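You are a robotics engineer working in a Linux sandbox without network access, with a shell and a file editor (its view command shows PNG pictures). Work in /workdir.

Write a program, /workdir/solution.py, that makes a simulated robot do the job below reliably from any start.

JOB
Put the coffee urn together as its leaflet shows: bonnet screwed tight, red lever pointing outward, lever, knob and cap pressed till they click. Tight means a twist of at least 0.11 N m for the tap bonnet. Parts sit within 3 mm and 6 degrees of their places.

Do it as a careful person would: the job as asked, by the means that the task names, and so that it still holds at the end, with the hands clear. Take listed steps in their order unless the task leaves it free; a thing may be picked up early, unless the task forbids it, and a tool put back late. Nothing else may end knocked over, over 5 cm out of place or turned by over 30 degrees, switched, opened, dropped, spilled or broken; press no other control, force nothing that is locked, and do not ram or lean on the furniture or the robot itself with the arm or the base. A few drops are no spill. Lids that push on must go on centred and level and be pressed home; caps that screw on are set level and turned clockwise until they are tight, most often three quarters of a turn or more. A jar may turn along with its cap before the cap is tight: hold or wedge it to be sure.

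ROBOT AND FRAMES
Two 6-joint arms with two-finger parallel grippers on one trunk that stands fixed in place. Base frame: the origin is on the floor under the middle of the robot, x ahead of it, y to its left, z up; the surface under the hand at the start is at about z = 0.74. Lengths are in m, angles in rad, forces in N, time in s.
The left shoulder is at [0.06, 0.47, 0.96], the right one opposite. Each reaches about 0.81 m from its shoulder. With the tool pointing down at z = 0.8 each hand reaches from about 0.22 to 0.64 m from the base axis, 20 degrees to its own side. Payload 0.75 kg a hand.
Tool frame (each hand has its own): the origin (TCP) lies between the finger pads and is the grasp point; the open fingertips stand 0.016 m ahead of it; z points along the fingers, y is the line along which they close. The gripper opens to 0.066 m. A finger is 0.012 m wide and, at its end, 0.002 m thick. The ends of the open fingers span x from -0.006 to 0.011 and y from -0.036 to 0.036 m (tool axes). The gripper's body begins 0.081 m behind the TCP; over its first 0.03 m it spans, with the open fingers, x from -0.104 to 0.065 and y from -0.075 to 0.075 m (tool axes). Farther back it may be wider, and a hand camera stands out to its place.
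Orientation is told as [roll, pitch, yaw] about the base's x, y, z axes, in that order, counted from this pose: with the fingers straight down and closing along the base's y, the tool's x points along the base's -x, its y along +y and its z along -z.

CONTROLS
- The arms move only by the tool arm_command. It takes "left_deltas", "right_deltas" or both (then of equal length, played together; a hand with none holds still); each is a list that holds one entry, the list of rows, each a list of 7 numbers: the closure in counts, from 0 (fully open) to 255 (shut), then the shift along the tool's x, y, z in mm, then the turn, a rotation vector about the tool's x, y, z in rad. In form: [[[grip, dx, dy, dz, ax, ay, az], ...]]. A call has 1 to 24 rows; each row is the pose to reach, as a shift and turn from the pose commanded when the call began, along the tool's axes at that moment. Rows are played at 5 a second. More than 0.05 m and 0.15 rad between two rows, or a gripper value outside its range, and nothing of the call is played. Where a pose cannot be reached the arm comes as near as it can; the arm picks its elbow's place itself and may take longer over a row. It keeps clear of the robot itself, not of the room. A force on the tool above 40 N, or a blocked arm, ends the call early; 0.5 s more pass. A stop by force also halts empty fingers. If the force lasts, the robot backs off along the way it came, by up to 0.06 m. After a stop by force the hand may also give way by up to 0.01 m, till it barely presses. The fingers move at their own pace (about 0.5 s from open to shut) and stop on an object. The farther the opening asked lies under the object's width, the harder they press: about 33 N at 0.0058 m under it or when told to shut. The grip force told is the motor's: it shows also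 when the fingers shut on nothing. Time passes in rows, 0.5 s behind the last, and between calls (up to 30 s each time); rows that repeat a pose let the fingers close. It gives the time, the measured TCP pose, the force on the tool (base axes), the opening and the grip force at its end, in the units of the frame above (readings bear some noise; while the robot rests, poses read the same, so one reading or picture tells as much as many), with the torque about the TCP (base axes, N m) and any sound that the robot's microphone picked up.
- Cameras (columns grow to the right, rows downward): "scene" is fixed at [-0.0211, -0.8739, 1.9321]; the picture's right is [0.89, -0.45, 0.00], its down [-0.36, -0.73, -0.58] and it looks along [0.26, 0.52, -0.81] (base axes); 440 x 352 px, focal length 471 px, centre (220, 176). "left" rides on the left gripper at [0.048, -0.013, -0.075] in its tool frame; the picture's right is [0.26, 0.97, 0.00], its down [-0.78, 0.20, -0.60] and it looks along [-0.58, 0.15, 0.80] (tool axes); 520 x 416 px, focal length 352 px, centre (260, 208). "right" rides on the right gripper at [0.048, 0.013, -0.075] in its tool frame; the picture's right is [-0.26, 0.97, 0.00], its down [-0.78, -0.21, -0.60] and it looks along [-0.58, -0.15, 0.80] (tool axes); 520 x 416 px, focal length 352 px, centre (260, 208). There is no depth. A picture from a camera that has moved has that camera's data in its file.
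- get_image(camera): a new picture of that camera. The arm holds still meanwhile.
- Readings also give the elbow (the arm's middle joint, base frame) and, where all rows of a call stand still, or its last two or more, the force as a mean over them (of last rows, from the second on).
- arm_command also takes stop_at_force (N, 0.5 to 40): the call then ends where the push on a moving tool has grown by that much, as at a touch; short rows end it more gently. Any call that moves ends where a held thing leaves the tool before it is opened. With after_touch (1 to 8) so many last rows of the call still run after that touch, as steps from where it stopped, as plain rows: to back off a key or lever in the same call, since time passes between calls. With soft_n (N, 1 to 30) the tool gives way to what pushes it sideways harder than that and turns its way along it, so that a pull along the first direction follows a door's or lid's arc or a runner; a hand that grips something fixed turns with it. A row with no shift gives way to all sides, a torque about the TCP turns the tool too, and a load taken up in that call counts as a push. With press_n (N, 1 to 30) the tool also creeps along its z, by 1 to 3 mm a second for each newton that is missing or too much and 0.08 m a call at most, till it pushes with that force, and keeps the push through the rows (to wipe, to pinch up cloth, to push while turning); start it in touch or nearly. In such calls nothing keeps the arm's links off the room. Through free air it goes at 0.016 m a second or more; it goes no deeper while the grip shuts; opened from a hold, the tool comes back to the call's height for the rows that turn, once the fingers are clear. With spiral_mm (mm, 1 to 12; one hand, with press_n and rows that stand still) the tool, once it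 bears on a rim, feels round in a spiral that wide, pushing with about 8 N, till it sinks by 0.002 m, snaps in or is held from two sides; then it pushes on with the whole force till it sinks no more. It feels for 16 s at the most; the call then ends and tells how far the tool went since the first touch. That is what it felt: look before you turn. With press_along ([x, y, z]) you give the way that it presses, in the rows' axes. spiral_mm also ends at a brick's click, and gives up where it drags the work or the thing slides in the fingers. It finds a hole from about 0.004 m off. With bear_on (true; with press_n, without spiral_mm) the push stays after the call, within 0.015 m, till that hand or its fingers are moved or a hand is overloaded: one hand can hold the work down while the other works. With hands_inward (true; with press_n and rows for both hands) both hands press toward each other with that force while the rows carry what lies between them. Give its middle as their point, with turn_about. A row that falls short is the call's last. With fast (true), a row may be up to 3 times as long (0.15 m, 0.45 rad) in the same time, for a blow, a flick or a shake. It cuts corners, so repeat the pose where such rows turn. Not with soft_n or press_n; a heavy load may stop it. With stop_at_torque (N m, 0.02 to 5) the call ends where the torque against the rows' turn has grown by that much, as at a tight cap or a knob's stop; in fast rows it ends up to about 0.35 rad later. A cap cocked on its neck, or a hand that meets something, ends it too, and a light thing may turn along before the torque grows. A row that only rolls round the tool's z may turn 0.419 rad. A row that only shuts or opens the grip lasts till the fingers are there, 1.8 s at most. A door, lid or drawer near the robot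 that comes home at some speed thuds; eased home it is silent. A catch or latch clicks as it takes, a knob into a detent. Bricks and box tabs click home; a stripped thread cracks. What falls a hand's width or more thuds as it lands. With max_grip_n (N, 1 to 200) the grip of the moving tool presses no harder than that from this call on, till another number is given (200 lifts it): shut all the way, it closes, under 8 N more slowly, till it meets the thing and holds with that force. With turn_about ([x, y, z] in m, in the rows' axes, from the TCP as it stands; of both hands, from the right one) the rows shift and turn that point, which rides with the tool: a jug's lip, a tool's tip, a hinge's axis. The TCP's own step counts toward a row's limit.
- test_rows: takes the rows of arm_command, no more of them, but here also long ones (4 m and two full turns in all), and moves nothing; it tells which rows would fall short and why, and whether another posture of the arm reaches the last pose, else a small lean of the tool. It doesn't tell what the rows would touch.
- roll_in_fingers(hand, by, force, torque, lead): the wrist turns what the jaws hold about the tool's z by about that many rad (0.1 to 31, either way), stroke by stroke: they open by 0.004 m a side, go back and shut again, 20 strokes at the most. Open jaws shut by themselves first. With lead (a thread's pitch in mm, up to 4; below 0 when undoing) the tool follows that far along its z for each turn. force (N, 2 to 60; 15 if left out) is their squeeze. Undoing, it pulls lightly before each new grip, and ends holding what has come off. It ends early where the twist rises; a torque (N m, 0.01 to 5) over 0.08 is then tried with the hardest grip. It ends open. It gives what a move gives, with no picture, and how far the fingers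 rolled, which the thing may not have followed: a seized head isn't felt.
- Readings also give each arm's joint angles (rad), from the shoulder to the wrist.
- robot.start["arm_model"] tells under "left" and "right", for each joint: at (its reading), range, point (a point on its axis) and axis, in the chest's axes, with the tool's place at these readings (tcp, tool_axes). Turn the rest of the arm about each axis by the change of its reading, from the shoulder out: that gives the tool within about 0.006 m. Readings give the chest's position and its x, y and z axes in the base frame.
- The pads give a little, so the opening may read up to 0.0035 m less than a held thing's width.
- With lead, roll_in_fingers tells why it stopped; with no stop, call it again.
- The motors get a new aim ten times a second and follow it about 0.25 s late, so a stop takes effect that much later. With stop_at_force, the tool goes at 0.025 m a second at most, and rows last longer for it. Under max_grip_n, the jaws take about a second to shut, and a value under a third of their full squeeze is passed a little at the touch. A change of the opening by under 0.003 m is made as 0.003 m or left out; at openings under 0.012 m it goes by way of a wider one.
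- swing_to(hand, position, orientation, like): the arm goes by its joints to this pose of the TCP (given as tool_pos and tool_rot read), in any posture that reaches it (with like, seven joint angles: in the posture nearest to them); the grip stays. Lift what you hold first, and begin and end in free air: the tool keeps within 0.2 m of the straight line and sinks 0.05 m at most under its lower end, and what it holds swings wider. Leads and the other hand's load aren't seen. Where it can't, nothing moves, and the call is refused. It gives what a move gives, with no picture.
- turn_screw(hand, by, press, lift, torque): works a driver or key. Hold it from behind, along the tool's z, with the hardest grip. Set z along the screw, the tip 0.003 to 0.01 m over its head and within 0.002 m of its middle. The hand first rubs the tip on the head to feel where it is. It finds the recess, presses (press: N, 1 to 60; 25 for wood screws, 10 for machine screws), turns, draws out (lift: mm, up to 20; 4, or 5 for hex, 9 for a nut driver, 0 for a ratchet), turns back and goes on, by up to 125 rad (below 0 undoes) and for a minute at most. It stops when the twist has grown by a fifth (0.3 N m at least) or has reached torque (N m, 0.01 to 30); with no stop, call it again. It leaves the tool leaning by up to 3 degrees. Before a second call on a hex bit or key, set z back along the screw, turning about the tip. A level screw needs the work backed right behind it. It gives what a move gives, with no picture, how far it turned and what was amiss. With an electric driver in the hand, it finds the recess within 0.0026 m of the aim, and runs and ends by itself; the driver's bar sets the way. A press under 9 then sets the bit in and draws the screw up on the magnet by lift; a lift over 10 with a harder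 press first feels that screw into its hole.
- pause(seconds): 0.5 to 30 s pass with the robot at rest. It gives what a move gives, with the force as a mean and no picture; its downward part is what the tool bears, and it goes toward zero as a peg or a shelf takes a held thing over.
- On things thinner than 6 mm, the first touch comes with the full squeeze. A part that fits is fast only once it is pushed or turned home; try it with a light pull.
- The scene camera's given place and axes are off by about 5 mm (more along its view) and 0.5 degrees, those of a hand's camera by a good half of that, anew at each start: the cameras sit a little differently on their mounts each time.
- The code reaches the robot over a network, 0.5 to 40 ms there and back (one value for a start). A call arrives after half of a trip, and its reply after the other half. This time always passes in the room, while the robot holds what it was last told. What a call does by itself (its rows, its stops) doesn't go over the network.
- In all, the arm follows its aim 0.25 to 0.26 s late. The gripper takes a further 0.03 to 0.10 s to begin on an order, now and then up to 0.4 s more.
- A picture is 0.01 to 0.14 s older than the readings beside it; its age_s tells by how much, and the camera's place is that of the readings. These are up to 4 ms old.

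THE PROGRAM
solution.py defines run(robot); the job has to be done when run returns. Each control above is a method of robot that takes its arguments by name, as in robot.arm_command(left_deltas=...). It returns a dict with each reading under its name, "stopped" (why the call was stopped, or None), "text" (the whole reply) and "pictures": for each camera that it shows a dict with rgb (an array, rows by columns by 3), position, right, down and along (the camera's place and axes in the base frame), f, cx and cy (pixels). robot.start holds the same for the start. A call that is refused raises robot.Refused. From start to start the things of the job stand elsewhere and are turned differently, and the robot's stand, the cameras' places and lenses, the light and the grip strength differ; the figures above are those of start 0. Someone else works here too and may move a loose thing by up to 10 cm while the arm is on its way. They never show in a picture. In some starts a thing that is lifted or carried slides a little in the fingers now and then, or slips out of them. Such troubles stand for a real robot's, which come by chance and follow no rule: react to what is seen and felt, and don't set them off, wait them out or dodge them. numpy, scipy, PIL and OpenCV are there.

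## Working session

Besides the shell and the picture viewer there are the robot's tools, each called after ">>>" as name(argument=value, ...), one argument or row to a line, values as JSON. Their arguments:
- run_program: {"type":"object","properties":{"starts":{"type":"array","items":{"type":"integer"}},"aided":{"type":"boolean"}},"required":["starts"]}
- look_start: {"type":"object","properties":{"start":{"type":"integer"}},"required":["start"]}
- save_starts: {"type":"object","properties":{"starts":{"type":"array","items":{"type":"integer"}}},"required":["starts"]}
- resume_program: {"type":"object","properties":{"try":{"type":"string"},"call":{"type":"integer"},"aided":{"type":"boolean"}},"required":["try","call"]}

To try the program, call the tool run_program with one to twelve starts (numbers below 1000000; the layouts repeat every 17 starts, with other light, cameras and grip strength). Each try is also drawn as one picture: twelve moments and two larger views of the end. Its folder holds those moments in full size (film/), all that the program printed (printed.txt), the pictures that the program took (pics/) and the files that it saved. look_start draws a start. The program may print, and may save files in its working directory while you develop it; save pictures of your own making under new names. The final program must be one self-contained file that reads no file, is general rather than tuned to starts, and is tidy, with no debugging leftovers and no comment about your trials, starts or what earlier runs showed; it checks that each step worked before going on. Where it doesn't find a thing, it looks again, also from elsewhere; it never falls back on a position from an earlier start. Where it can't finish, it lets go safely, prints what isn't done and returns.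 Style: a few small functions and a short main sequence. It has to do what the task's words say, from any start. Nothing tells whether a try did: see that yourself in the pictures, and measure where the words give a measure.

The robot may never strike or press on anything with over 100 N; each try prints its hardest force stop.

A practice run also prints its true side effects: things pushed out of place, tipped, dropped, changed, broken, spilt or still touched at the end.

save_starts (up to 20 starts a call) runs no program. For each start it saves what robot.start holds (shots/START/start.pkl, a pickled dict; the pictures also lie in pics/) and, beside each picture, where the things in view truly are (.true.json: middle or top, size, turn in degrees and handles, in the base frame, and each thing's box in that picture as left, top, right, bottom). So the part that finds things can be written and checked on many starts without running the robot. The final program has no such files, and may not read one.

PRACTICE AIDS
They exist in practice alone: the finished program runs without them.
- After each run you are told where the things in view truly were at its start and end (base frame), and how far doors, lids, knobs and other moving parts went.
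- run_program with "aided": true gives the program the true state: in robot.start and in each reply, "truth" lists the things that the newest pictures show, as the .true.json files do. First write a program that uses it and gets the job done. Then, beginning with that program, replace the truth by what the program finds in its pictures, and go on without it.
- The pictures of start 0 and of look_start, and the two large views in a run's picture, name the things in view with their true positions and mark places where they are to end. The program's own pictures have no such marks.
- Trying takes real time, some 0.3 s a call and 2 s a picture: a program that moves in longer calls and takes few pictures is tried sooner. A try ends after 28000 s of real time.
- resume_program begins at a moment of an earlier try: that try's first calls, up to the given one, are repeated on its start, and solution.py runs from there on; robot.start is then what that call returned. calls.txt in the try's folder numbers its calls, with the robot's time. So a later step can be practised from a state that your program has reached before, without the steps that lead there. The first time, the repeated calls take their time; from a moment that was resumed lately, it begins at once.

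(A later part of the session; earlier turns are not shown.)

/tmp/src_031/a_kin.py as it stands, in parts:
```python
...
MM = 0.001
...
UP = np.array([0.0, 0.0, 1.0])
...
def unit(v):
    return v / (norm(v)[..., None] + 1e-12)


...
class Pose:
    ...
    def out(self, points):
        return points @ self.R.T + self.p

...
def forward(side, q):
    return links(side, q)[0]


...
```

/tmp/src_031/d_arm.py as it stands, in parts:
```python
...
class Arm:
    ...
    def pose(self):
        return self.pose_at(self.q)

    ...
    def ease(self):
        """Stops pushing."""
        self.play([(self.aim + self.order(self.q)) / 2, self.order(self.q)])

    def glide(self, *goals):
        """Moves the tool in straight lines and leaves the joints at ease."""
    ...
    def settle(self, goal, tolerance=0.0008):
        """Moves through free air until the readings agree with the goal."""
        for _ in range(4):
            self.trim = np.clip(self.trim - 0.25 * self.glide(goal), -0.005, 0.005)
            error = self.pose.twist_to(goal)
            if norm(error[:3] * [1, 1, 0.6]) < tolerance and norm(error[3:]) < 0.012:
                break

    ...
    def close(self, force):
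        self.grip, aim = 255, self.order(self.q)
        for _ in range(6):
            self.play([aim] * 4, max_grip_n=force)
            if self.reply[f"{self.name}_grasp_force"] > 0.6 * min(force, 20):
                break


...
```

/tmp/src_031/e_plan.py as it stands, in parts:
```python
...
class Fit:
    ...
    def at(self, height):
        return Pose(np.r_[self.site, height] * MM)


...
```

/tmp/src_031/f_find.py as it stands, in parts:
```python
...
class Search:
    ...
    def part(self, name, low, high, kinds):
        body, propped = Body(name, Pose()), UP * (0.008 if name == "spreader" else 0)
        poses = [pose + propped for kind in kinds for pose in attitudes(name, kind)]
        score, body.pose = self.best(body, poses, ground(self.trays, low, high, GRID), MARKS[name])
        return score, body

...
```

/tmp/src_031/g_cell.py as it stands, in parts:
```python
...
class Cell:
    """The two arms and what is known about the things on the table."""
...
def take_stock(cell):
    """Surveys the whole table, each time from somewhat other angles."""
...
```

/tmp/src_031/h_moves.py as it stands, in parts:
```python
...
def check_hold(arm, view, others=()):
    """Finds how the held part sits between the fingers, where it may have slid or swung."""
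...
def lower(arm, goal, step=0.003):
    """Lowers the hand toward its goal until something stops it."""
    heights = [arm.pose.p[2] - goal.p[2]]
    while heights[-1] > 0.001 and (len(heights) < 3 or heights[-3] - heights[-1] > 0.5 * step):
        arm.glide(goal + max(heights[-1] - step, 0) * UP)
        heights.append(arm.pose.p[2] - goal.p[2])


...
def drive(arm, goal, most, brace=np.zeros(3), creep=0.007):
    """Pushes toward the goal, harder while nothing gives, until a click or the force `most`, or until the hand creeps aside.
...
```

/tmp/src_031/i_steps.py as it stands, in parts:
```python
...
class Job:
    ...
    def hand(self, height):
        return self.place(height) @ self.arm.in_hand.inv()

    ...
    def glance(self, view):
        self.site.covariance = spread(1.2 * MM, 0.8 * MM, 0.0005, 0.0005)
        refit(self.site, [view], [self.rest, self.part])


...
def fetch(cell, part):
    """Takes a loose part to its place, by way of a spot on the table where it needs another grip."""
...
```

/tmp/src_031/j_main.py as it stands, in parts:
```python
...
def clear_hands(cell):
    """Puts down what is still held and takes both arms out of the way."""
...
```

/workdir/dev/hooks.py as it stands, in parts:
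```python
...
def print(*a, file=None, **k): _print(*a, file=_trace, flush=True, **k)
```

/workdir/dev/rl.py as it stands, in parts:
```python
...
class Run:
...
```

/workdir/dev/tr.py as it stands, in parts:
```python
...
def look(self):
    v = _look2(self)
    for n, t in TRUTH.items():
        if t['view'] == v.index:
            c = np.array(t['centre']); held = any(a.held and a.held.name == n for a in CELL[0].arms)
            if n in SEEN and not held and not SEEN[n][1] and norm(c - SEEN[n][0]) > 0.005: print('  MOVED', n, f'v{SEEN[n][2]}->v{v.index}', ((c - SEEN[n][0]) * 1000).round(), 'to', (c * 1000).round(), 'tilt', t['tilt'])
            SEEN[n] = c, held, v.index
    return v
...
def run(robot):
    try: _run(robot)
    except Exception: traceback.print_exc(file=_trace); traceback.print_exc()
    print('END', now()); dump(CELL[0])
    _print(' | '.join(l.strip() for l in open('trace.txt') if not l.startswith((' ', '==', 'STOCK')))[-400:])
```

View /workdir/view/a.png

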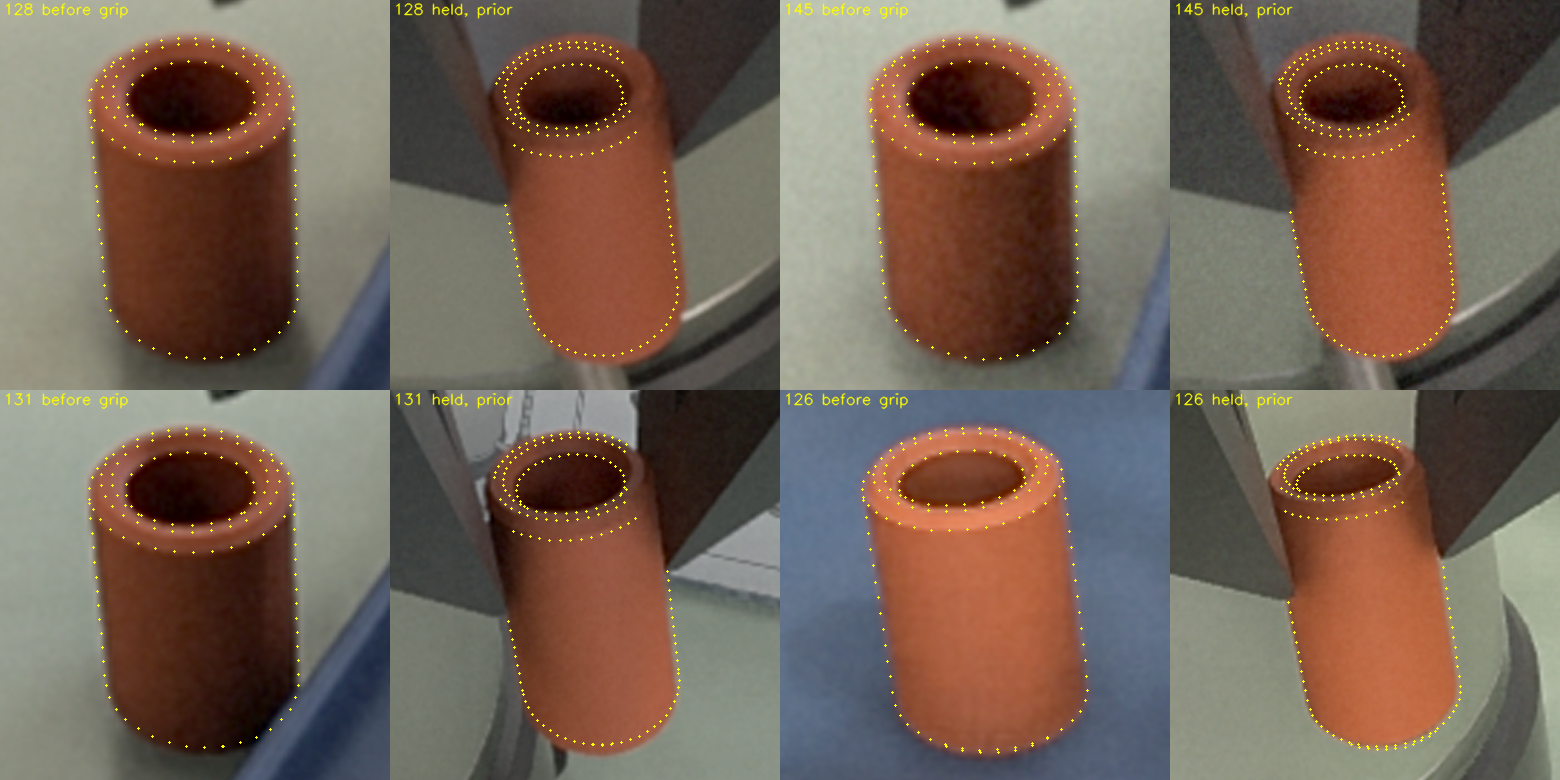

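```bash
cd /workdir/dev; cp /tmp/src_031/c_model.py ../src/c_model.py; diff -r /tmp/src_031 ../src; cat mk.sh; cat > sealx.py <<'E'

def engage(job):
    arm, fit = job.arm, job.fit
    arm.settle(job.hand(fit.entry + 6))
    view = arm.look(); check_hold(arm, view, [job.site, job.rest]); job.glance(view)
    measured = job.site.pose
    side = unit(arm.pose.R[:, 1] * [1, 1, 0]); fwd = np.cross(side, UP)
    print(' fwd', fwd * 10, 'axis', arm.pose.axis * 10)
    def loc(): d = (job.part.pose.p - measured.out(fit.at(0).p)) * 1000; return f'({d @ fwd:.1f},{d @ side:.1f})'
    for a, b in [(0, 0), (-2, 0), (2, 0), (0, 2), (0, -2), (-4, 0), (4, 0)]:
        job.site.pose = measured + MM * (a * fwd + b * side)
        arm.settle(job.hand(fit.entry + 3), 0.0006); before = loc()
        hs = []
        for k in range(3):
            arm.glide(job.hand(min(job.height, fit.entry + 3) - 3)); hs.append(f'{job.height:.1f}')
        s = f'PROBE {a},{b} {before} h ' + ' '.join(hs) + ' ' + loc()
        arm.ease(); v = arm.look(); t = TRUTH.get('seal', {})
        s += f" true z{t.get('centre', [0, 0, 0])[2] * 1000 - 753.3:.0f} tilt {t.get('tilt')} v{v.index}"
        arm.glide(job.hand(fit.entry + 3), job.hand(fit.entry + 6))
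        p = arm.held.pose; check_hold(arm, arm.look(), [job.site, job.rest]); t = TRUTH.get('seal', {})
        d = (arm.held.pose.p - p.p) * 1000
        print(s, f"| after: moved ({d @ fwd:.1f},{d[2]:.1f}) lean {np.degrees(arm.held.pose.lean):.0f}/{t.get('tilt')}")
    job.site.pose = measured + MM * fwd * (3 if int(arm.reply['t']) % 2 else -3)
    arm.settle(job.hand(fit.entry + 3), 0.0006); lower(arm, job.deepest); s = f'PUSH {loc()} h{job.height:.1f}'
    arm.close(12); s += f' w{arm.width * 1000:.1f} h{job.height:.1f}'
    drive(arm, job.deepest, 6, creep=0.0028); arm.look(); t = TRUTH.get('seal', {})
    s += f" -> {loc()} h{job.height:.1f} true z{t.get('centre', [0, 0, 0])[2] * 1000 - 753.3:.0f} tilt {t.get('tilt')}"
    arm.glide(job.hand(job.height)); arm.close(6); v = arm.look(); t = TRUTH.get('seal', {})
    print(s, f"back {loc()} h{job.height:.1f} w{arm.width * 1000:.1f} true z{t.get('centre', [0, 0, 0])[2] * 1000 - 753.3:.0f} tilt {t.get('tilt')} v{v.index}")
    check_hold(arm, v, [job.site, job.rest])

def _run(robot):
    cell = Cell(robot); clear_hands(cell); take_stock(cell)
    print('== seal')
    fetch(cell, cell.bodies['seal'])
    print('done')
E
sed -i "s/_print(' | '.join(l.strip() for l in open('trace.txt') if not l.startswith((' ', '==', 'STOCK')))\[-400:\])/_print(' | '.join(l.strip() for l in open('trace.txt') if not l.startswith((' ', '==', 'STOCK', 'PROBE', 'PUSH')))[-400:])/" tr.py; ./mk.sh hooks tr sealx
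```

```text
#!/bin/bash
# usage: mk.sh [dev tails...]
cd /workdir; cat src/*.py > solution.py; for t in "$@"; do cat dev/$t.py >> solution.py; done; python3 -m py_compile solution.py && wc -l solution.py
2076 solution.py
```

>>> run_program(
  starts=[166,126,128,145,84,92,131,132],
  aided=true,
)

```text
start 166: the program ran to its end; ended at 270 s after 169 calls; force stops 0; side effects: urn seal is still touched; picture: runs/032_start166/film.png
truly, at the start (base frame, m): coffee urn middle [0.556, 0.036, 0.827], turned -89.0 degrees; pump tube middle [0.648, -0.453, 0.813], turned -124.0 degrees; grounds basket middle [0.537, -0.251, 0.768], turned -89.0 degrees; water spreader middle [0.362, 0.357, 0.762], turned 168.0 degrees; urn lid middle [0.589, 0.384, 0.764], turned 8.0 degrees; tap plunger middle [0.298, -0.222, 0.773], turned 107.0 degrees; tap spring middle [0.621, -0.369, 0.752], turned -16.0 degrees; gauge seal middle [0.465, -0.372, 0.757], turned 146.0 degrees; gauge tube middle [0.505, -0.35, 0.805], turned -90.0 degrees; sight knob middle [0.371, 0.476, 0.758], turned 11.0 degrees; tap bonnet middle [0.433, -0.281, 0.761], turned 172.0 degrees; tap lever middle [0.33, -0.154, 0.754], turned -88.0 degrees; gauge cap middle [0.405, -0.451, 0.748], turned 175.0 degrees; parts tray middle [0.47, -0.265, 0.755], turned -90.0 degrees; parts tray middle [0.508, 0.381, 0.746], turned -94.0 degrees
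truly, at the end (base frame, m): coffee urn middle [0.556, 0.036, 0.827], turned -89.0 degrees; pump tube middle [0.648, -0.453, 0.813], turned -124.0 degrees; grounds basket middle [0.537, -0.251, 0.768], turned -89.0 degrees; water spreader middle [0.362, 0.357, 0.762], turned 168.0 degrees; urn lid middle [0.589, 0.384, 0.764], turned 8.0 degrees; tap plunger middle [0.298, -0.222, 0.773], turned 107.0 degrees; tap spring middle [0.621, -0.369, 0.752], turned -16.0 degrees; gauge seal middle [0.588, -0.057, 0.814], turned 117.0 degrees; gauge tube middle [0.505, -0.35, 0.805], turned -90.0 degrees; sight knob middle [0.371, 0.476, 0.758], turned 11.0 degrees; tap bonnet middle [0.433, -0.281, 0.761], turned 172.0 degrees; tap lever middle [0.33, -0.154, 0.754], turned -88.0 degrees; gauge cap middle [0.405, -0.451, 0.748], turned 175.0 degrees; parts tray middle [0.47, -0.265, 0.755], turned -90.0 degrees; coffee urn leaflet middle [0.847, -0.03, 0.873], turned -88.0 degrees; parts tray middle [0.508, 0.381, 0.746], turned -94.0 degrees
done | END t270/100 23:03:35

start 126: the program ran to its end; ended at 270 s after 168 calls; force stops 0; side effects: urn seal is still touched; picture: runs/032_start126/film.png
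truly, at the start (base frame, m): coffee urn middle [0.531, -0.044, 0.827], turned -92.0 degrees; pump tube middle [0.349, -0.468, 0.817], turned -1.0 degrees; grounds basket middle [0.481, -0.314, 0.768], turned -4.0 degrees; water spreader middle [0.342, 0.245, 0.761], turned -96.0 degrees; urn lid middle [0.503, 0.294, 0.763], turned -96.0 degrees; tap plunger middle [0.246, -0.483, 0.773], turned -143.0 degrees; tap spring middle [0.428, -0.531, 0.748], turned -157.0 degrees; gauge seal middle [0.411, -0.455, 0.757], turned -177.0 degrees; gauge tube middle [0.455, -0.45, 0.805], turned -90.0 degrees; sight knob middle [0.328, 0.383, 0.758], turned 22.0 degrees; tap bonnet middle [0.561, -0.543, 0.757], turned -123.0 degrees; tap lever middle [0.251, -0.249, 0.753], turned 49.0 degrees; gauge cap middle [0.286, -0.442, 0.752], turned 178.0 degrees; parts tray middle [0.42, -0.365, 0.755], turned -90.0 degrees; parts tray middle [0.439, 0.286, 0.746], turned -96.0 degrees
truly, at the end (base frame, m): coffee urn middle [0.531, -0.044, 0.827], turned -92.0 degrees; pump tube middle [0.349, -0.468, 0.817], turned -1.0 degrees; grounds basket middle [0.481, -0.314, 0.768], turned -4.0 degrees; water spreader middle [0.342, 0.245, 0.761], turned -96.0 degrees; urn lid middle [0.503, 0.294, 0.763], turned -96.0 degrees; tap plunger middle [0.246, -0.483, 0.773], turned -143.0 degrees; tap spring middle [0.428, -0.531, 0.748], turned -157.0 degrees; gauge seal middle [0.553, -0.146, 0.805], turned 143.0 degrees; gauge tube middle [0.455, -0.45, 0.805], turned -90.0 degrees; sight knob middle [0.328, 0.383, 0.758], turned 22.0 degrees; tap bonnet middle [0.561, -0.543, 0.757], turned -123.0 degrees; tap lever middle [0.251, -0.249, 0.753], turned 49.0 degrees; gauge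 cap middle [0.286, -0.442, 0.752], turned 178.0 degrees; parts tray middle [0.42, -0.365, 0.755], turned -90.0 degrees; coffee urn leaflet middle [0.84, -0.056, 0.873], turned -80.0 degrees; parts tray middle [0.439, 0.286, 0.746], turned -96.0 degrees
done | END t270/98 23:03:31

start 128: the program ran to its end; ended at 269 s after 168 calls; force stops 0; side effects: urn base is still touched; urn seal is still touched; picture: runs/032_start128/film.png
truly, at the start (base frame, m): coffee urn middle [0.508, -0.015, 0.827], turned -109.0 degrees; pump tube middle [0.587, -0.388, 0.817], turned -175.0 degrees; grounds basket middle [0.532, -0.284, 0.768], turned -176.0 degrees; water spreader middle [0.378, 0.263, 0.761], turned -90.0 degrees; urn lid middle [0.532, 0.33, 0.763], turned -90.0 degrees; tap plunger middle [0.44, -0.235, 0.777], turned -90.0 degrees; tap spring middle [0.356, -0.246, 0.752], turned -172.0 degrees; gauge seal middle [0.65, -0.327, 0.753], turned 151.0 degrees; gauge tube middle [0.505, -0.4, 0.805], turned -90.0 degrees; sight knob middle [0.421, 0.465, 0.754], turned -135.0 degrees; tap bonnet middle [0.434, -0.502, 0.757], turned 3.0 degrees; tap lever middle [0.294, -0.402, 0.748], turned -7.0 degrees; gauge cap middle [0.439, -0.358, 0.752], turned -60.0 degrees; parts tray middle [0.47, 0.315, 0.746], turned -90.0 degrees; parts tray middle [0.47, -0.315, 0.755], turned -90.0 degrees
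truly, at the end (base frame, m): coffee urn middle [0.508, -0.015, 0.827], turned -109.0 degrees; pump tube middle [0.587, -0.388, 0.817], turned -175.0 degrees; grounds basket middle [0.532, -0.284, 0.768], turned -176.0 degrees; water spreader middle [0.378, 0.263, 0.761], turned -90.0 degrees; urn lid middle [0.532, 0.33, 0.763], turned -90.0 degrees; tap plunger middle [0.44, -0.235, 0.777], turned -90.0 degrees; tap spring middle [0.356, -0.246, 0.752], turned -172.0 degrees; gauge seal middle [0.502, -0.119, 0.807], turned -82.0 degrees; gauge tube middle [0.505, -0.4, 0.805], turned -90.0 degrees; sight knob middle [0.421, 0.465, 0.754], turned -135.0 degrees; tap bonnet middle [0.434, -0.502, 0.757], turned 3.0 degrees; gauge cap middle [0.439, -0.358, 0.752], turned -60.0 degrees; parts tray middle [0.47, -0.315, 0.755], turned -90.0 degrees; parts tray middle [0.47, 0.315, 0.746], turned -90.0 degrees; coffee urn leaflet middle [0.884, 0.118, 0.873], turned -101.0 degrees
done | END t269/98 23:04:27

start 145: the program ran to its end; ended at 263 s after 162 calls; force stops 0; side effects: urn seal is still touched; picture: runs/032_start145/film.png
truly, at the start (base frame, m): coffee urn middle [0.508, -0.015, 0.827], turned -109.0 degrees; pump tube middle [0.587, -0.388, 0.817], turned -175.0 degrees; grounds basket middle [0.532, -0.284, 0.768], turned -176.0 degrees; water spreader middle [0.378, 0.263, 0.761], turned -90.0 degrees; urn lid middle [0.532, 0.33, 0.763], turned -90.0 degrees; tap plunger middle [0.44, -0.235, 0.777], turned -90.0 degrees; tap spring middle [0.356, -0.246, 0.752], turned -172.0 degrees; gauge seal middle [0.65, -0.327, 0.753], turned 151.0 degrees; gauge tube middle [0.505, -0.4, 0.805], turned -90.0 degrees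; sight knob middle [0.421, 0.465, 0.754], turned -135.0 degrees; tap bonnet middle [0.434, -0.502, 0.757], turned 3.0 degrees; tap lever middle [0.294, -0.402, 0.748], turned -7.0 degrees; gauge cap middle [0.439, -0.358, 0.752], turned -60.0 degrees; parts tray middle [0.47, 0.315, 0.746], turned -90.0 degrees; parts tray middle [0.47, -0.315, 0.755], turned -90.0 degrees
truly, at the end (base frame, m): coffee urn middle [0.508, -0.015, 0.827], turned -109.0 degrees; pump tube middle [0.587, -0.388, 0.817], turned -175.0 degrees; grounds basket middle [0.532, -0.284, 0.768], turned -176.0 degrees; water spreader middle [0.378, 0.263, 0.761], turned -90.0 degrees; urn lid middle [0.532, 0.33, 0.763], turned -90.0 degrees; tap spring middle [0.356, -0.246, 0.752], turned -172.0 degrees; gauge seal middle [0.504, -0.115, 0.811], turned -84.0 degrees; gauge tube middle [0.505, -0.4, 0.805], turned -90.0 degrees; sight knob middle [0.421, 0.465, 0.754], turned -135.0 degrees; tap bonnet middle [0.434, -0.502, 0.757], turned 3.0 degrees; tap lever middle [0.294, -0.402, 0.748], turned -7.0 degrees; gauge cap middle [0.439, -0.358, 0.752], turned -60.0 degrees; parts tray middle [0.47, -0.315, 0.755], turned -90.0 degrees; parts tray middle [0.47, 0.315, 0.746], turned -90.0 degrees; coffee urn leaflet middle [0.884, 0.118, 0.873], turned -101.0 degrees
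done | END t263/97 23:04:15

start 84: the program ran to its end; ended at 269 s after 162 calls; force stops 0; side effects: urn seal is still touched; picture: runs/032_start84/film.png
truly, at the start (base frame, m): coffee urn middle [0.53, -0.079, 0.827], turned -92.0 degrees; pump tube middle [0.524, -0.451, 0.817], turned 129.0 degrees; grounds basket middle [0.5, -0.32, 0.768], turned -90.0 degrees; water spreader middle [0.305, 0.262, 0.762], turned 15.0 degrees; urn lid middle [0.482, 0.28, 0.763], turned -90.0 degrees; tap plunger middle [0.248, -0.351, 0.773], turned -85.0 degrees; tap spring middle [0.386, -0.434, 0.752], turned -65.0 degrees; gauge seal middle [0.404, -0.394, 0.757], turned -36.0 degrees; gauge tube middle [0.455, -0.45, 0.805], turned -90.0 degrees; sight knob middle [0.371, 0.425, 0.754], turned 137.0 degrees; tap bonnet middle [0.391, -0.531, 0.757], turned 65.0 degrees; tap lever middle [0.311, -0.287, 0.754], turned -90.0 degrees; gauge cap middle [0.335, -0.354, 0.752], turned -1.0 degrees; parts tray middle [0.42, -0.365, 0.755], turned -90.0 degrees; parts tray middle [0.42, 0.265, 0.746], turned -90.0 degrees
truly, at the end (base frame, m): coffee urn middle [0.53, -0.079, 0.827], turned -92.0 degrees; pump tube middle [0.524, -0.451, 0.817], turned 129.0 degrees; grounds basket middle [0.5, -0.32, 0.768], turned -90.0 degrees; water spreader middle [0.305, 0.262, 0.762], turned 15.0 degrees; urn lid middle [0.482, 0.28, 0.763], turned -90.0 degrees; tap plunger middle [0.248, -0.351, 0.773], turned -85.0 degrees; gauge seal middle [0.554, -0.178, 0.808], turned 98.0 degrees; gauge tube middle [0.455, -0.45, 0.805], turned -90.0 degrees; sight knob middle [0.371, 0.425, 0.754], turned 137.0 degrees; tap bonnet middle [0.391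, -0.531, 0.757], turned 65.0 degrees; tap lever middle [0.311, -0.287, 0.754], turned -90.0 degrees; gauge cap middle [0.335, -0.354, 0.752], turned -1.0 degrees; parts tray middle [0.42, -0.365, 0.755], turned -90.0 degrees; coffee urn leaflet middle [0.82, -0.108, 0.873], turned -80.0 degrees; parts tray middle [0.42, 0.265, 0.746], turned -90.0 degrees
done | END t269/98 23:03:58

start 92: the program ran to its end; ended at 271 s after 172 calls; force stops 0; side effects: urn seal is still touched; picture: runs/032_start92/film.png
truly, at the start (base frame, m): coffee urn middle [0.531, -0.044, 0.827], turned -92.0 degrees; pump tube middle [0.349, -0.468, 0.817], turned -1.0 degrees; grounds basket middle [0.481, -0.314, 0.768], turned -4.0 degrees; water spreader middle [0.342, 0.245, 0.761], turned -96.0 degrees; urn lid middle [0.503, 0.294, 0.763], turned -96.0 degrees; tap plunger middle [0.246, -0.483, 0.773], turned -143.0 degrees; tap spring middle [0.428, -0.531, 0.748], turned -157.0 degrees; gauge seal middle [0.411, -0.455, 0.757], turned -177.0 degrees; gauge tube middle [0.455, -0.45, 0.805], turned -90.0 degrees; sight knob middle [0.328, 0.383, 0.758], turned 22.0 degrees; tap bonnet middle [0.561, -0.543, 0.757], turned -123.0 degrees; tap lever middle [0.251, -0.249, 0.753], turned 49.0 degrees; gauge cap middle [0.286, -0.442, 0.752], turned 178.0 degrees; parts tray middle [0.439, 0.286, 0.746], turned -96.0 degrees; parts tray middle [0.42, -0.365, 0.755], turned -90.0 degrees
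truly, at the end (base frame, m): coffee urn middle [0.531, -0.044, 0.827], turned -92.0 degrees; pump tube middle [0.349, -0.468, 0.817], turned -1.0 degrees; grounds basket middle [0.481, -0.314, 0.768], turned -4.0 degrees; water spreader middle [0.342, 0.245, 0.761], turned -96.0 degrees; urn lid middle [0.503, 0.294, 0.763], turned -96.0 degrees; tap plunger middle [0.246, -0.483, 0.773], turned -143.0 degrees; gauge seal middle [0.553, -0.146, 0.805], turned 143.0 degrees; gauge tube middle [0.455, -0.45, 0.805], turned -90.0 degrees; sight knob middle [0.328, 0.383, 0.758], turned 22.0 degrees; tap bonnet middle [0.561, -0.543, 0.757], turned -123.0 degrees; tap lever middle [0.251, -0.249, 0.753], turned 49.0 degrees; parts tray middle [0.42, -0.365, 0.755], turned -90.0 degrees; coffee urn leaflet middle [0.84, -0.056, 0.873], turned -80.0 degrees; parts tray middle [0.439, 0.286, 0.746], turned -96.0 degrees
done | END t271/96 23:03:04

start 131: the program ran to its end; ended at 280 s after 168 calls; force stops 0; side effects: urn seal is still touched; picture: runs/032_start131/film.png
truly, at the start (base frame, m): coffee urn middle [0.547, 0.093, 0.827], turned -89.0 degrees; pump tube middle [0.554, -0.34, 0.817], turned -73.0 degrees; grounds basket middle [0.5, -0.22, 0.768], turned -90.0 degrees; water spreader middle [0.295, 0.35, 0.762], turned 25.0 degrees; urn lid middle [0.494, 0.423, 0.763], turned -80.0 degrees; tap plunger middle [0.39, -0.185, 0.777], turned -90.0 degrees; tap spring middle [0.303, -0.308, 0.752], turned 45.0 degrees; gauge seal middle [0.596, -0.277, 0.753], turned 52.0 degrees; gauge tube middle [0.455, -0.35, 0.805], turned -90.0 degrees; sight knob middle [0.269, 0.517, 0.756], turned 117.0 degrees; tap bonnet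 middle [0.294, -0.374, 0.761], turned 111.0 degrees; tap lever middle [0.311, -0.187, 0.754], turned -90.0 degrees; gauge cap middle [0.475, -0.385, 0.752], turned 156.0 degrees; parts tray middle [0.42, -0.265, 0.755], turned -90.0 degrees; parts tray middle [0.435, 0.397, 0.746], turned -80.0 degrees
truly, at the end (base frame, m): coffee urn middle [0.547, 0.093, 0.827], turned -89.0 degrees; pump tube middle [0.554, -0.34, 0.817], turned -73.0 degrees; grounds basket middle [0.5, -0.22, 0.768], turned -90.0 degrees; water spreader middle [0.295, 0.35, 0.762], turned 25.0 degrees; urn lid middle [0.494, 0.423, 0.763], turned -80.0 degrees; tap plunger middle [0.39, -0.185, 0.777], turned -90.0 degrees; tap spring middle [0.303, -0.308, 0.752], turned 45.0 degrees; gauge seal middle [0.566, -0.012, 0.862], turned 161.0 degrees; gauge tube middle [0.455, -0.35, 0.805], turned -90.0 degrees; sight knob middle [0.269, 0.517, 0.756], turned 117.0 degrees; tap bonnet middle [0.294, -0.374, 0.761], turned 111.0 degrees; tap lever middle [0.311, -0.187, 0.754], turned -90.0 degrees; gauge cap middle [0.475, -0.385, 0.752], turned 156.0 degrees; coffee urn leaflet middle [0.8, -0.022, 0.873], turned -86.0 degrees; parts tray middle [0.42, -0.265, 0.755], turned -90.0 degrees; parts tray middle [0.435, 0.397, 0.746], turned -80.0 degrees
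done | END t280/98 23:03:56

start 132: the program ran to its end; ended at 272 s after 171 calls; force stops 0; side effects: urn seal is still touched; picture: runs/032_start132/film.png
truly, at the start (base frame, m): coffee urn middle [0.556, 0.036, 0.827], turned -89.0 degrees; pump tube middle [0.648, -0.453, 0.813], turned -124.0 degrees; grounds basket middle [0.537, -0.251, 0.768], turned -89.0 degrees; water spreader middle [0.362, 0.357, 0.762], turned 168.0 degrees; urn lid middle [0.589, 0.384, 0.764], turned 8.0 degrees; tap plunger middle [0.298, -0.222, 0.773], turned 107.0 degrees; tap spring middle [0.621, -0.369, 0.752], turned -16.0 degrees; gauge seal middle [0.465, -0.372, 0.757], turned 146.0 degrees; gauge tube middle [0.505, -0.35, 0.805], turned -90.0 degrees; sight knob middle [0.371, 0.476, 0.758], turned 11.0 degrees; tap bonnet middle [0.433, -0.281, 0.761], turned 172.0 degrees; tap lever middle [0.33, -0.154, 0.754], turned -88.0 degrees; gauge cap middle [0.405, -0.451, 0.748], turned 175.0 degrees; parts tray middle [0.47, -0.265, 0.755], turned -90.0 degrees
truly, at the end (base frame, m): coffee urn middle [0.556, 0.036, 0.827], turned -89.0 degrees; pump tube middle [0.648, -0.453, 0.813], turned -124.0 degrees; grounds basket middle [0.537, -0.251, 0.768], turned -89.0 degrees; water spreader middle [0.362, 0.357, 0.762], turned 168.0 degrees; urn lid middle [0.589, 0.384, 0.764], turned 8.0 degrees; tap plunger middle [0.298, -0.222, 0.773], turned 107.0 degrees; tap spring middle [0.621, -0.369, 0.752], turned -16.0 degrees; gauge seal middle [0.588, -0.057, 0.814], turned 116.0 degrees; gauge tube middle [0.505, -0.35, 0.805], turned -90.0 degrees; sight knob middle [0.371, 0.476, 0.758], turned 11.0 degrees; tap bonnet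 middle [0.433, -0.281, 0.761], turned 172.0 degrees; tap lever middle [0.33, -0.154, 0.754], turned -88.0 degrees; gauge cap middle [0.405, -0.451, 0.748], turned 175.0 degrees; parts tray middle [0.47, -0.265, 0.755], turned -90.0 degrees; coffee urn leaflet middle [0.847, -0.03, 0.873], turned -88.0 degrees; parts tray middle [0.508, 0.381, 0.746], turned -94.0 degrees
done | END t272/99 23:03:38
```

```bash
cd /workdir/runs; for f in 032*/trace.txt; do echo $f; grep -h "^PROBE\|^PUSH\|fwd" $f | sed 's/PROBE //; s/after: moved//' | tr -s ' '; done
```

```text
032_start126/trace.txt
 fwd [ 2.9 9.6 -0.0] axis [ 1.9 6.2 -7.6]
0,0 (0.0,-0.3) h 58.8 58.8 58.2 (0.2,-1.2) true z60 tilt 5 v28 | (1.5,0.6) lean 4/6
-2,0 (-2.8,-0.4) h 57.3 55.9 54.6 (-1.5,-0.6) true z57 tilt 3 v30 | (0.9,1.1) lean 3/6
2,0 (2.5,2.4) h 59.0 59.0 58.6 (3.9,-1.0) true z60 tilt 3 v32 | (0.3,0.9) lean 1/3
0,2 (-1.0,2.4) h 58.7 58.7 58.2 (0.1,0.8) true z60 tilt 8 v34 | (0.2,1.0) lean 1/8
0,-2 (0.6,-2.1) h 59.6 58.6 56.9 (0.8,-2.3) true z60 tilt 9 v36 | (0.0,1.9) lean 1/9
-4,0 (-3.3,0.5) h 57.6 55.1 53.9 (-3.4,-0.9) true z55 tilt 10 v38 | (0.7,0.2) lean 1/15
4,0 (3.3,0.3) h 58.9 58.3 58.3 (4.6,-0.9) true z60 tilt 14 v40 | (0.8,0.4) lean 1/14
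PUSH (-2.4,-1.1) h51.9 w13.2 h51.8 -> (-2.9,-0.2) h48.8 true z52 tilt 13 back (-2.7,-0.0) h49.0 w13.9 true z52 tilt 14 v43
032_start128/trace.txt
 fwd [ 3.2 9.5 -0.0] axis [ 1.5 4.8 -8.6]
0,0 (0.4,-0.4) h 58.4 57.9 57.7 (0.2,-0.7) true z59 tilt 2 v28 | (0.1,0.4) lean 0/3
-2,0 (-1.8,0.2) h 57.8 56.7 54.8 (-1.9,-0.4) true z57 tilt 3 v30 | (0.3,0.8) lean 0/8
2,0 (1.5,-0.2) h 59.2 58.8 58.4 (2.5,-0.5) true z60 tilt 10 v32 | (0.5,0.6) lean 0/10
0,2 (0.2,2.4) h 57.5 55.7 55.3 (-0.1,0.9) true z58 tilt 15 v34 | (0.8,1.4) lean 1/15
0,-2 (-1.0,-2.9) h 57.8 55.3 54.6 (1.5,-1.9) true z59 tilt 14 v36 | (0.1,1.2) lean 1/14
-4,0 (-4.7,-0.2) h 57.7 56.0 53.8 (-2.4,-0.0) true z57 tilt 15 v38 | (0.5,1.0) lean 0/18
4,0 (4.6,-0.2) h 58.3 56.7 55.4 (4.4,-0.1) true z59 tilt 19 v40 | (0.4,0.6) lean 1/19
PUSH (4.3,-0.0) h47.0 w13.0 h46.9 -> (2.8,-0.4) h45.5 true z53 tilt 33 back (3.9,-0.2) h46.5 w13.9 true z54 tilt 33 v43
032_start131/trace.txt
 fwd [ 6.9 7.2 -0.0] axis [ 3.5 3.6 -8.7]
0,0 (-0.1,-0.8) h 59.1 55.7 55.9 (1.3,-0.3) true z60 tilt 0 v28 | (0.1,0.1) lean 0/1
-2,0 (-3.0,-0.2) h 57.8 60.1 57.0 (-1.3,-0.5) true z60 tilt 1 v30 | (0.2,0.5) lean 0/2
2,0 (1.9,-0.1) h 59.5 55.5 56.4 (3.0,-0.9) true z62 tilt 2 v32 | (0.2,0.8) lean 0/2
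0,2 (0.2,0.3) h 58.3 55.6 53.4 (-0.3,0.9) true z59 tilt 3 v34 | (-1.2,1.1) lean 2/3
0,-2 (0.5,-2.3) h 56.4 54.2 51.0 (0.6,-1.8) true z55 tilt 3 v36 | (-1.1,2.5) lean 1/3
-4,0 (-3.7,-0.4) h 59.4 55.9 59.8 (-2.4,0.1) true z60 tilt 2 v38 | (0.5,1.8) lean 1/2
4,0 (9.9,-0.5) h 125.2 111.8 112.5 (8.7,-0.6) true z106 tilt 5 v40 | (0.3,0.1) lean 5/6
PUSH (-4.9,0.6) h111.4 w12.5 h102.7 -> (-14.4,-1.7) h102.7 true z103 tilt 2 back (-9.5,1.1) h109.0 w13.4 true z109 tilt 0 v43
032_start132/trace.txt
 fwd [ 6.9 7.3 -0.0] axis [ 3.4 3.6 -8.7]
0,0 (2.4,0.7) h 59.9 58.6 57.2 (-1.0,0.4) true z60 tilt 3 v28 | (1.0,2.2) lean 1/3
-2,0 (-1.4,0.5) h 59.7 58.8 57.7 (-1.9,0.9) true z59 tilt 3 v30 | (0.5,0.3) lean 1/4
2,0 (2.3,0.8) h 59.2 56.9 57.2 (3.2,-0.1) true z60 tilt 5 v32 | (0.9,1.9) lean 2/6
0,2 (0.2,2.4) h 61.1 57.8 55.1 (1.2,1.9) true z58 tilt 6 v34 | (-0.4,2.3) lean 3/6
0,-2 (-1.7,-1.0) h 58.5 60.2 56.5 (1.1,-1.7) true z59 tilt 3 v36 | (-0.4,1.5) lean 3/3
-4,0 (-3.8,0.3) h 56.0 50.6 55.1 (-1.6,0.3) true z61 tilt 15 v38 | (1.1,6.4) lean 6/15
4,0 (4.0,-0.4) h 57.8 56.6 58.0 (5.9,0.0) true z68 tilt 0 v40 | (-2.8,3.5) lean 1/1
PUSH (6.1,0.8) h62.5 w13.3 h63.2 -> (2.2,0.4) h57.3 true z60 tilt 10 back (4.6,0.7) h58.4 w13.4 true z61 tilt 10 v43
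032_start145/trace.txt
 fwd [ 3.4 9.4 -0.0] axis [ 1.7 4.8 -8.6]
0,0 (-0.1,0.2) h 58.3 57.2 56.1 (1.2,-0.2) true z59 tilt 2 v28 | (-0.7,1.2) lean 1/2
-2,0 (-2.6,-0.2) h 57.4 56.7 56.7 (-1.9,-1.4) true z58 tilt 4 v30 | (0.1,0.4) lean 0/6
2,0 (2.0,-0.1) h 58.9 58.4 57.5 (2.7,-0.9) true z60 tilt 9 v32 | (0.3,1.1) lean 0/10
0,2 (0.5,1.8) h 59.8 57.8 58.8 (1.1,0.1) true z61 tilt 10 v34 | (0.1,0.2) lean 0/10
0,-2 (0.0,-3.9) h 58.6 57.7 58.0 (1.1,-2.0) true z60 tilt 9 v36 | (-0.3,0.2) lean 0/9
-4,0 (-4.4,-0.0) h 58.2 55.8 55.2 (-3.0,-0.3) true z56 tilt 10 v38 | (1.0,-0.3) lean 2/13
4,0 (4.4,-0.2) h 58.6 58.4 57.0 (3.6,-0.1) true z60 tilt 12 v40 | (0.7,0.9) lean 1/12
PUSH (4.3,-0.4) h57.2 w13.3 h57.3 -> (-0.8,-0.1) h51.0 true z56 tilt 28 back (1.7,-0.8) h52.2 w13.6 true z58 tilt 28 v43
032_start166/trace.txt
 fwd [ 6.8 7.3 -0.0] axis [ 3.5 3.6 -8.6]
0,0 (-0.2,0.7) h 59.3 58.5 58.5 (0.9,0.2) true z59 tilt 1 v28 | (-0.6,0.3) lean 1/1
-2,0 (-1.0,-0.7) h 58.2 57.5 56.3 (-0.4,-0.1) true z58 tilt 0 v30 | (0.2,0.3) lean 1/2
2,0 (1.8,-2.3) h 59.1 59.0 59.0 (1.8,-0.6) true z60 tilt 3 v32 | (0.3,0.2) lean 1/3
0,2 (0.1,2.1) h 59.1 59.0 59.0 (1.9,2.0) true z60 tilt 4 v34 | (0.5,0.2) lean 1/4
0,-2 (-1.1,-1.2) h 59.2 59.3 59.4 (1.5,-2.3) true z60 tilt 2 v36 | (0.2,0.2) lean 1/4
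-4,0 (-4.7,1.1) h 58.2 57.4 57.6 (-3.4,0.4) true z60 tilt 7 v38 | (1.0,0.1) lean 2/7
4,0 (3.4,-0.7) h 60.1 60.8 59.1 (6.0,-0.9) true z60 tilt 3 v40 | (-0.0,0.7) lean 2/3
PUSH (4.1,-0.2) h59.7 w12.9 h65.3 -> (1.0,0.0) h60.0 true z61 tilt 1 back (3.7,1.7) h60.5 w13.8 true z61 tilt 1 v43
032_start84/trace.txt
 fwd [ 2.8 9.6 -0.0] axis [ 1.4 4.8 -8.7]
0,0 (0.0,0.1) h 58.3 57.4 57.3 (0.4,-0.3) true z59 tilt 1 v28 | (-0.4,0.5) lean 1/0
-2,0 (-1.9,-0.3) h 58.7 58.5 58.3 (-1.5,-1.0) true z59 tilt 0 v30 | (-0.0,0.0) lean 1/1
2,0 (1.7,-0.2) h 59.8 59.8 59.6 (3.5,-1.1) true z61 tilt 1 v32 | (0.1,0.2) lean 0/1
0,2 (1.2,2.1) h 59.6 59.1 59.0 (1.7,0.7) true z61 tilt 3 v34 | (0.4,0.4) lean 1/3
0,-2 (0.6,-1.8) h 60.6 59.6 59.5 (1.0,-2.7) true z61 tilt 3 v36 | (0.3,0.2) lean 1/2
-4,0 (-2.9,0.0) h 58.8 58.2 58.1 (-2.8,-0.2) true z59 tilt 1 v38 | (-0.0,0.1) lean 0/1
4,0 (4.9,0.4) h 59.8 59.8 59.6 (5.5,-0.8) true z61 tilt 0 v40 | (-0.2,0.3) lean 0/0
PUSH (-1.8,-0.7) h58.0 w13.4 h57.9 -> (-3.0,0.5) h54.2 true z55 tilt 1 back (-2.7,0.4) h54.2 w13.6 true z55 tilt 1 v43
032_start92/trace.txt
 fwd [ 2.9 9.6 -0.0] axis [ 1.9 6.3 -7.5]
0,0 (-0.0,-0.1) h 57.0 56.8 56.4 (0.5,-0.3) true z59 tilt 1 v28 | (0.2,0.2) lean 1/4
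-2,0 (-3.2,-1.0) h 56.9 56.0 55.8 (-1.9,-1.3) true z57 tilt 3 v30 | (0.3,0.2) lean 1/7
2,0 (1.2,1.4) h 58.5 58.0 58.0 (3.1,-0.7) true z60 tilt 7 v32 | (0.2,0.6) lean 0/8
0,2 (0.3,2.7) h 58.3 55.7 55.6 (0.0,0.6) true z59 tilt 15 v34 | (3.7,0.9) lean 5/16
0,-2 (0.5,-1.4) h 59.3 56.6 55.5 (0.6,-2.2) true z58 tilt 11 v36 | (0.0,0.3) lean 0/12
-4,0 (-2.8,-0.8) h 59.3 59.2 59.0 (-3.7,0.3) true z62 tilt 11 v38 | (-0.0,0.1) lean 0/11
4,0 (4.4,-0.3) h 57.7 57.3 57.0 (5.2,-2.0) true z60 tilt 11 v40 | (0.1,0.4) lean 0/11
PUSH (-2.5,-0.6) h56.5 w13.3 h56.0 -> (-3.5,0.1) h48.5 true z52 tilt 21 back (-3.3,0.2) h48.7 w13.3 true z52 tilt 21 v43
```

```bash
cd /workdir/runs; grep -h "route\|TEXT\|jump" 032_start131/trace.txt 032_start166/trace.txt 032_start132/trace.txt| cut -c1-330; cd ../dev; cat > /tmp/q.py <<'E'
from rl import *
for n in sys.argv[1:]:
    r=Run(n);M=[m for m in r.L['moves'] if m['arm']=='right' and m['held']=='seal']
    print(n)
    for m in M[-(46 if '131' in n else 14):][:(22 if '131' in n else 14)]:
        print(f"{m['t']:.0f} n{len(m['aims'])}",(m['q']*57.3).round(1),'aim-q',((m['aims'][-1]-m['q'])*1e3).round(),'z',round(forward(-1,m['q']).p[2]*1e3,1),'aimz',round(forward(-1,m['aims'][-1]).p[2]*1e3,1),'F',m['F'])
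E
PYTHONPATH=.:$PYTHONPATH python3 /tmp/q.py 032_start131 032_start166
```

```text
 route right c2.5 tilt 30 None
 route right c1.0 tilt 30 None
 route right c1.0 tilt 30 None
032_start131
212 n4 [40.1 60.8 38.7  7.9 50.1 -6.5] aim-q [ -0.0 -22.0 -17.0   6.0   2.0  -2.0] z 834.0 aimz 856.0 F [-7.6, -6.7, -2.1]
212 n2 [40.1 60.8 38.2  7.9 50.5 -6.5] aim-q [ -0.0 -28.0   1.0   1.0 -10.0  -1.0] z 836.7 aimz 856.6 F [0.1, -0.2, -0.6]
214 n5 [40.0 60.8 36.8  8.0 52.1 -6.2] aim-q [  1.0 -33.0  -1.0   3.0  -5.0  -5.0] z 844.2 aimz 867.7 F [0.0, -0.1, -1.0]
216 n4 [39.7 64.7 29.3  8.1 57.7 -7.0] aim-q [  0.0 -25.0 -18.0  -0.0   4.0   5.0] z 840.0 aimz 863.9 F [8.1, 6.1, -0.8]
218 n4 [39.8 64.8 29.8  7.8 57.1 -6.4] aim-q [ -2.0 -26.0 -29.0   4.0  16.0  -3.0] z 836.2 aimz 864.2 F [11.2, 9.8, 0.0]
219 n4 [39.8 64.8 28.1  8.2 58.6 -6.9] aim-q [ -2.0 -27.0  -4.0  -2.0  -6.0   4.0] z 844.5 aimz 865.0 F [5.3, 5.2, -0.3]
220 n4 [39.7 65.4 27.8  8.0 58.7 -6.4] aim-q [ -0.0 -36.0   5.0   1.0  -9.0  -3.0] z 840.3 aimz 864.1 F [0.7, 0.5, -0.9]
222 n4 [39.7 64.7 29.9  8.1 57.0 -6.8] aim-q [ -0.0 -24.0 -21.0  -1.0   7.0   3.0] z 836.1 aimz 860.6 F [-3.5, -2.3, -1.3]
223 n4 [39.6 65.2 29.5  8.5 56.8 -7.1] aim-q [  1.0 -29.0  -6.0  -6.0  -0.0   7.0] z 834.0 aimz 856.4 F [3.9, 3.2, 0.1]
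224 n4 [39.7 65.2 30.0  8.1 56.3 -6.5] aim-q [ -1.0 -28.0 -11.0   0.0   4.0  -4.0] z 830.7 aimz 854.2 F [9.4, 8.8, -0.4]
225 n2 [39.7 65.0 30.3  8.1 56.4 -6.5] aim-q [ -1.0 -25.0 -13.0   1.0  -3.0  -1.0] z 831.1 aimz 854.0 F [-6.0, -4.3, -2.2]
227 n5 [39.8 64.9 29.1  8.0 57.9 -6.7] aim-q [ -2.0 -32.0 -21.0   1.0  10.0   2.0] z 837.5 aimz 867.3 F [10.2, 8.2, -1.4]
228 n4 [39.7 66.0 25.2  8.0 61.4 -6.6] aim-q [  2.0 -31.0  19.0  -1.0 -22.0  -1.0] z 845.6 aimz 861.7 F [-4.9, -5.5, 0.2]
230 n4 [39.9 65.0 26.4  7.9 60.3 -6.7] aim-q [ -0.0 -15.0   2.0  -0.0  -7.0   1.0] z 850.9 aimz 861.0 F [2.4, 1.9, 1.9]
231 n4 [39.9 66.4 25.2  8.0 61.2 -6.7] aim-q [ -1.0 -35.0  24.0  -1.0 -23.0   1.0] z 841.2 aimz 858.4 F [-7.1, -6.0, -1.2]
233 n4 [39.9 66.0 26.6  7.8 60.3 -6.5] aim-q [ -1.0 -30.0  -2.0   3.0  -7.0  -2.0] z 837.9 aimz 860.0 F [-0.2, 1.4, -0.7]
234 n4 [39.9 66.2 26.6  7.9 59.8 -6.5] aim-q [ -1.0 -32.0   7.0   2.0  -9.0  -4.0] z 836.5 aimz 856.8 F [5.9, 4.8, -0.4]
236 n4 [39.9 65.6 28.5  8.2 58.3 -6.8] aim-q [ -0.0 -21.0 -23.0  -3.0  13.0   2.0] z 833.1 aimz 855.4 F [0.4, 0.1, -2.4]
237 n4 [39.9 65.8 27.3  7.9 59.3 -6.7] aim-q [ -1.0 -22.0   4.0   1.0 -14.0   0.0] z 836.9 aimz 851.9 F [-8.5, -6.9, 0.1]
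238 n2 [39.9 66.1 26.9  8.1 59.6 -6.7] aim-q [ -1.0 -34.0   4.0  -2.0 -12.0  -2.0] z 836.0 aimz 858.8 F [7.2, 6.7, 0.8]
240 n5 [39.8 65.6 27.2  8.3 59.9 -7.0] aim-q [ -0.0 -25.0 -19.0  -7.0   8.0   7.0] z 839.6 aimz 863.3 F [7.8, 7.1, -0.6]
241 n4 [39.9 65.9 16.7  7.9 66.0 -6.8] aim-q [  0.0 108.0 -99.0  -1.0  42.0   6.0] z 898.2 aimz 858.3 F [-17.6, -13.7, 8.8]
032_start166
253 n4 [ 37.0  55.1  49.0   6.3  46.4 -15.2] aim-q [  2.0 -22.0 -16.0   2.0  12.0  -3.0] z 836.6 aimz 856.1 F [7.8, 5.4, 1.2]
254 n2 [ 37.0  55.0  49.3   6.3  46.1 -15.2] aim-q [  1.0 -22.0 -18.0   0.0   7.0   2.0] z 836.6 aimz 857.4 F [4.0, 3.2, 0.7]
256 n5 [ 37.0  54.9  48.7   6.2  47.8 -15.1] aim-q [  1.0 -26.0 -17.0   3.0   4.0  -1.0] z 838.9 aimz 862.5 F [7.4, 5.6, -1.1]
257 n4 [ 36.9  56.6  45.0   5.5  51.9 -14.9] aim-q [  4.0 -17.0 -27.0  -1.0   5.0  11.0] z 837.3 aimz 858.9 F [-4.5, -3.8, -1.0]
259 n4 [ 37.1  56.8  44.3   5.4  52.1 -14.1] aim-q [  2.0 -18.0 -15.0   0.0   1.0  -0.0] z 839.6 aimz 857.7 F [2.4, 1.0, 0.2]
260 n4 [ 37.2  57.2  44.0   5.5  52.0 -14.5] aim-q [  1.0 -25.0 -10.0  -1.0   3.0   6.0] z 836.4 aimz 857.1 F [1.2, 0.4, 0.7]
261 n4 [ 37.2  56.9  44.7   5.1  51.7 -14.0] aim-q [  0.0 -21.0 -21.0   4.0   9.0  -2.0] z 836.3 aimz 857.5 F [8.8, 6.5, 1.7]
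263 n4 [ 37.2  56.9  44.5   5.2  51.9 -14.0] aim-q [  0.0 -16.0 -13.0   5.0  -6.0  -5.0] z 836.4 aimz 852.8 F [-7.3, -6.6, -0.6]
264 n4 [ 37.0  57.3  43.9   5.7  52.0 -14.7] aim-q [  3.0 -23.0  -2.0  -3.0  -6.0   6.0] z 836.3 aimz 852.9 F [-7.4, -5.6, -0.9]
265 n4 [ 37.0  57.3  42.9   5.7  52.7 -14.8] aim-q [  1.0 -21.0   3.0   0.0 -10.0   4.0] z 841.9 aimz 855.8 F [-4.0, -3.2, 0.5]
266 n3 [ 37.1  57.3  43.6   5.3  52.7 -14.5] aim-q [ 2.0 -8.0  4.0  2.0 -1.0  2.0] z 836.2 aimz 840.3 F [3.1, 1.9, 4.8]
267 n2 [ 37.1  57.2  43.7   5.4  53.1 -14.6] aim-q [  2.0 -20.0 -14.0  -1.0  -3.0   4.0] z 836.6 aimz 855.7 F [-5.8, -5.0, -1.7]
269 n4 [ 37.2  56.9  44.6   5.4  51.7 -14.0] aim-q [  0.0 -19.0 -20.0   1.0   8.0  -5.0] z 836.3 aimz 856.1 F [1.3, 1.0, 0.2]
270 n4 [ 37.3  57.0  44.3   5.4  51.8 -13.9] aim-q [  0.0 -23.0  -8.0   1.0   0.0   1.0] z 837.2 aimz 855.8 F [5.3, 5.0, 0.7]
```

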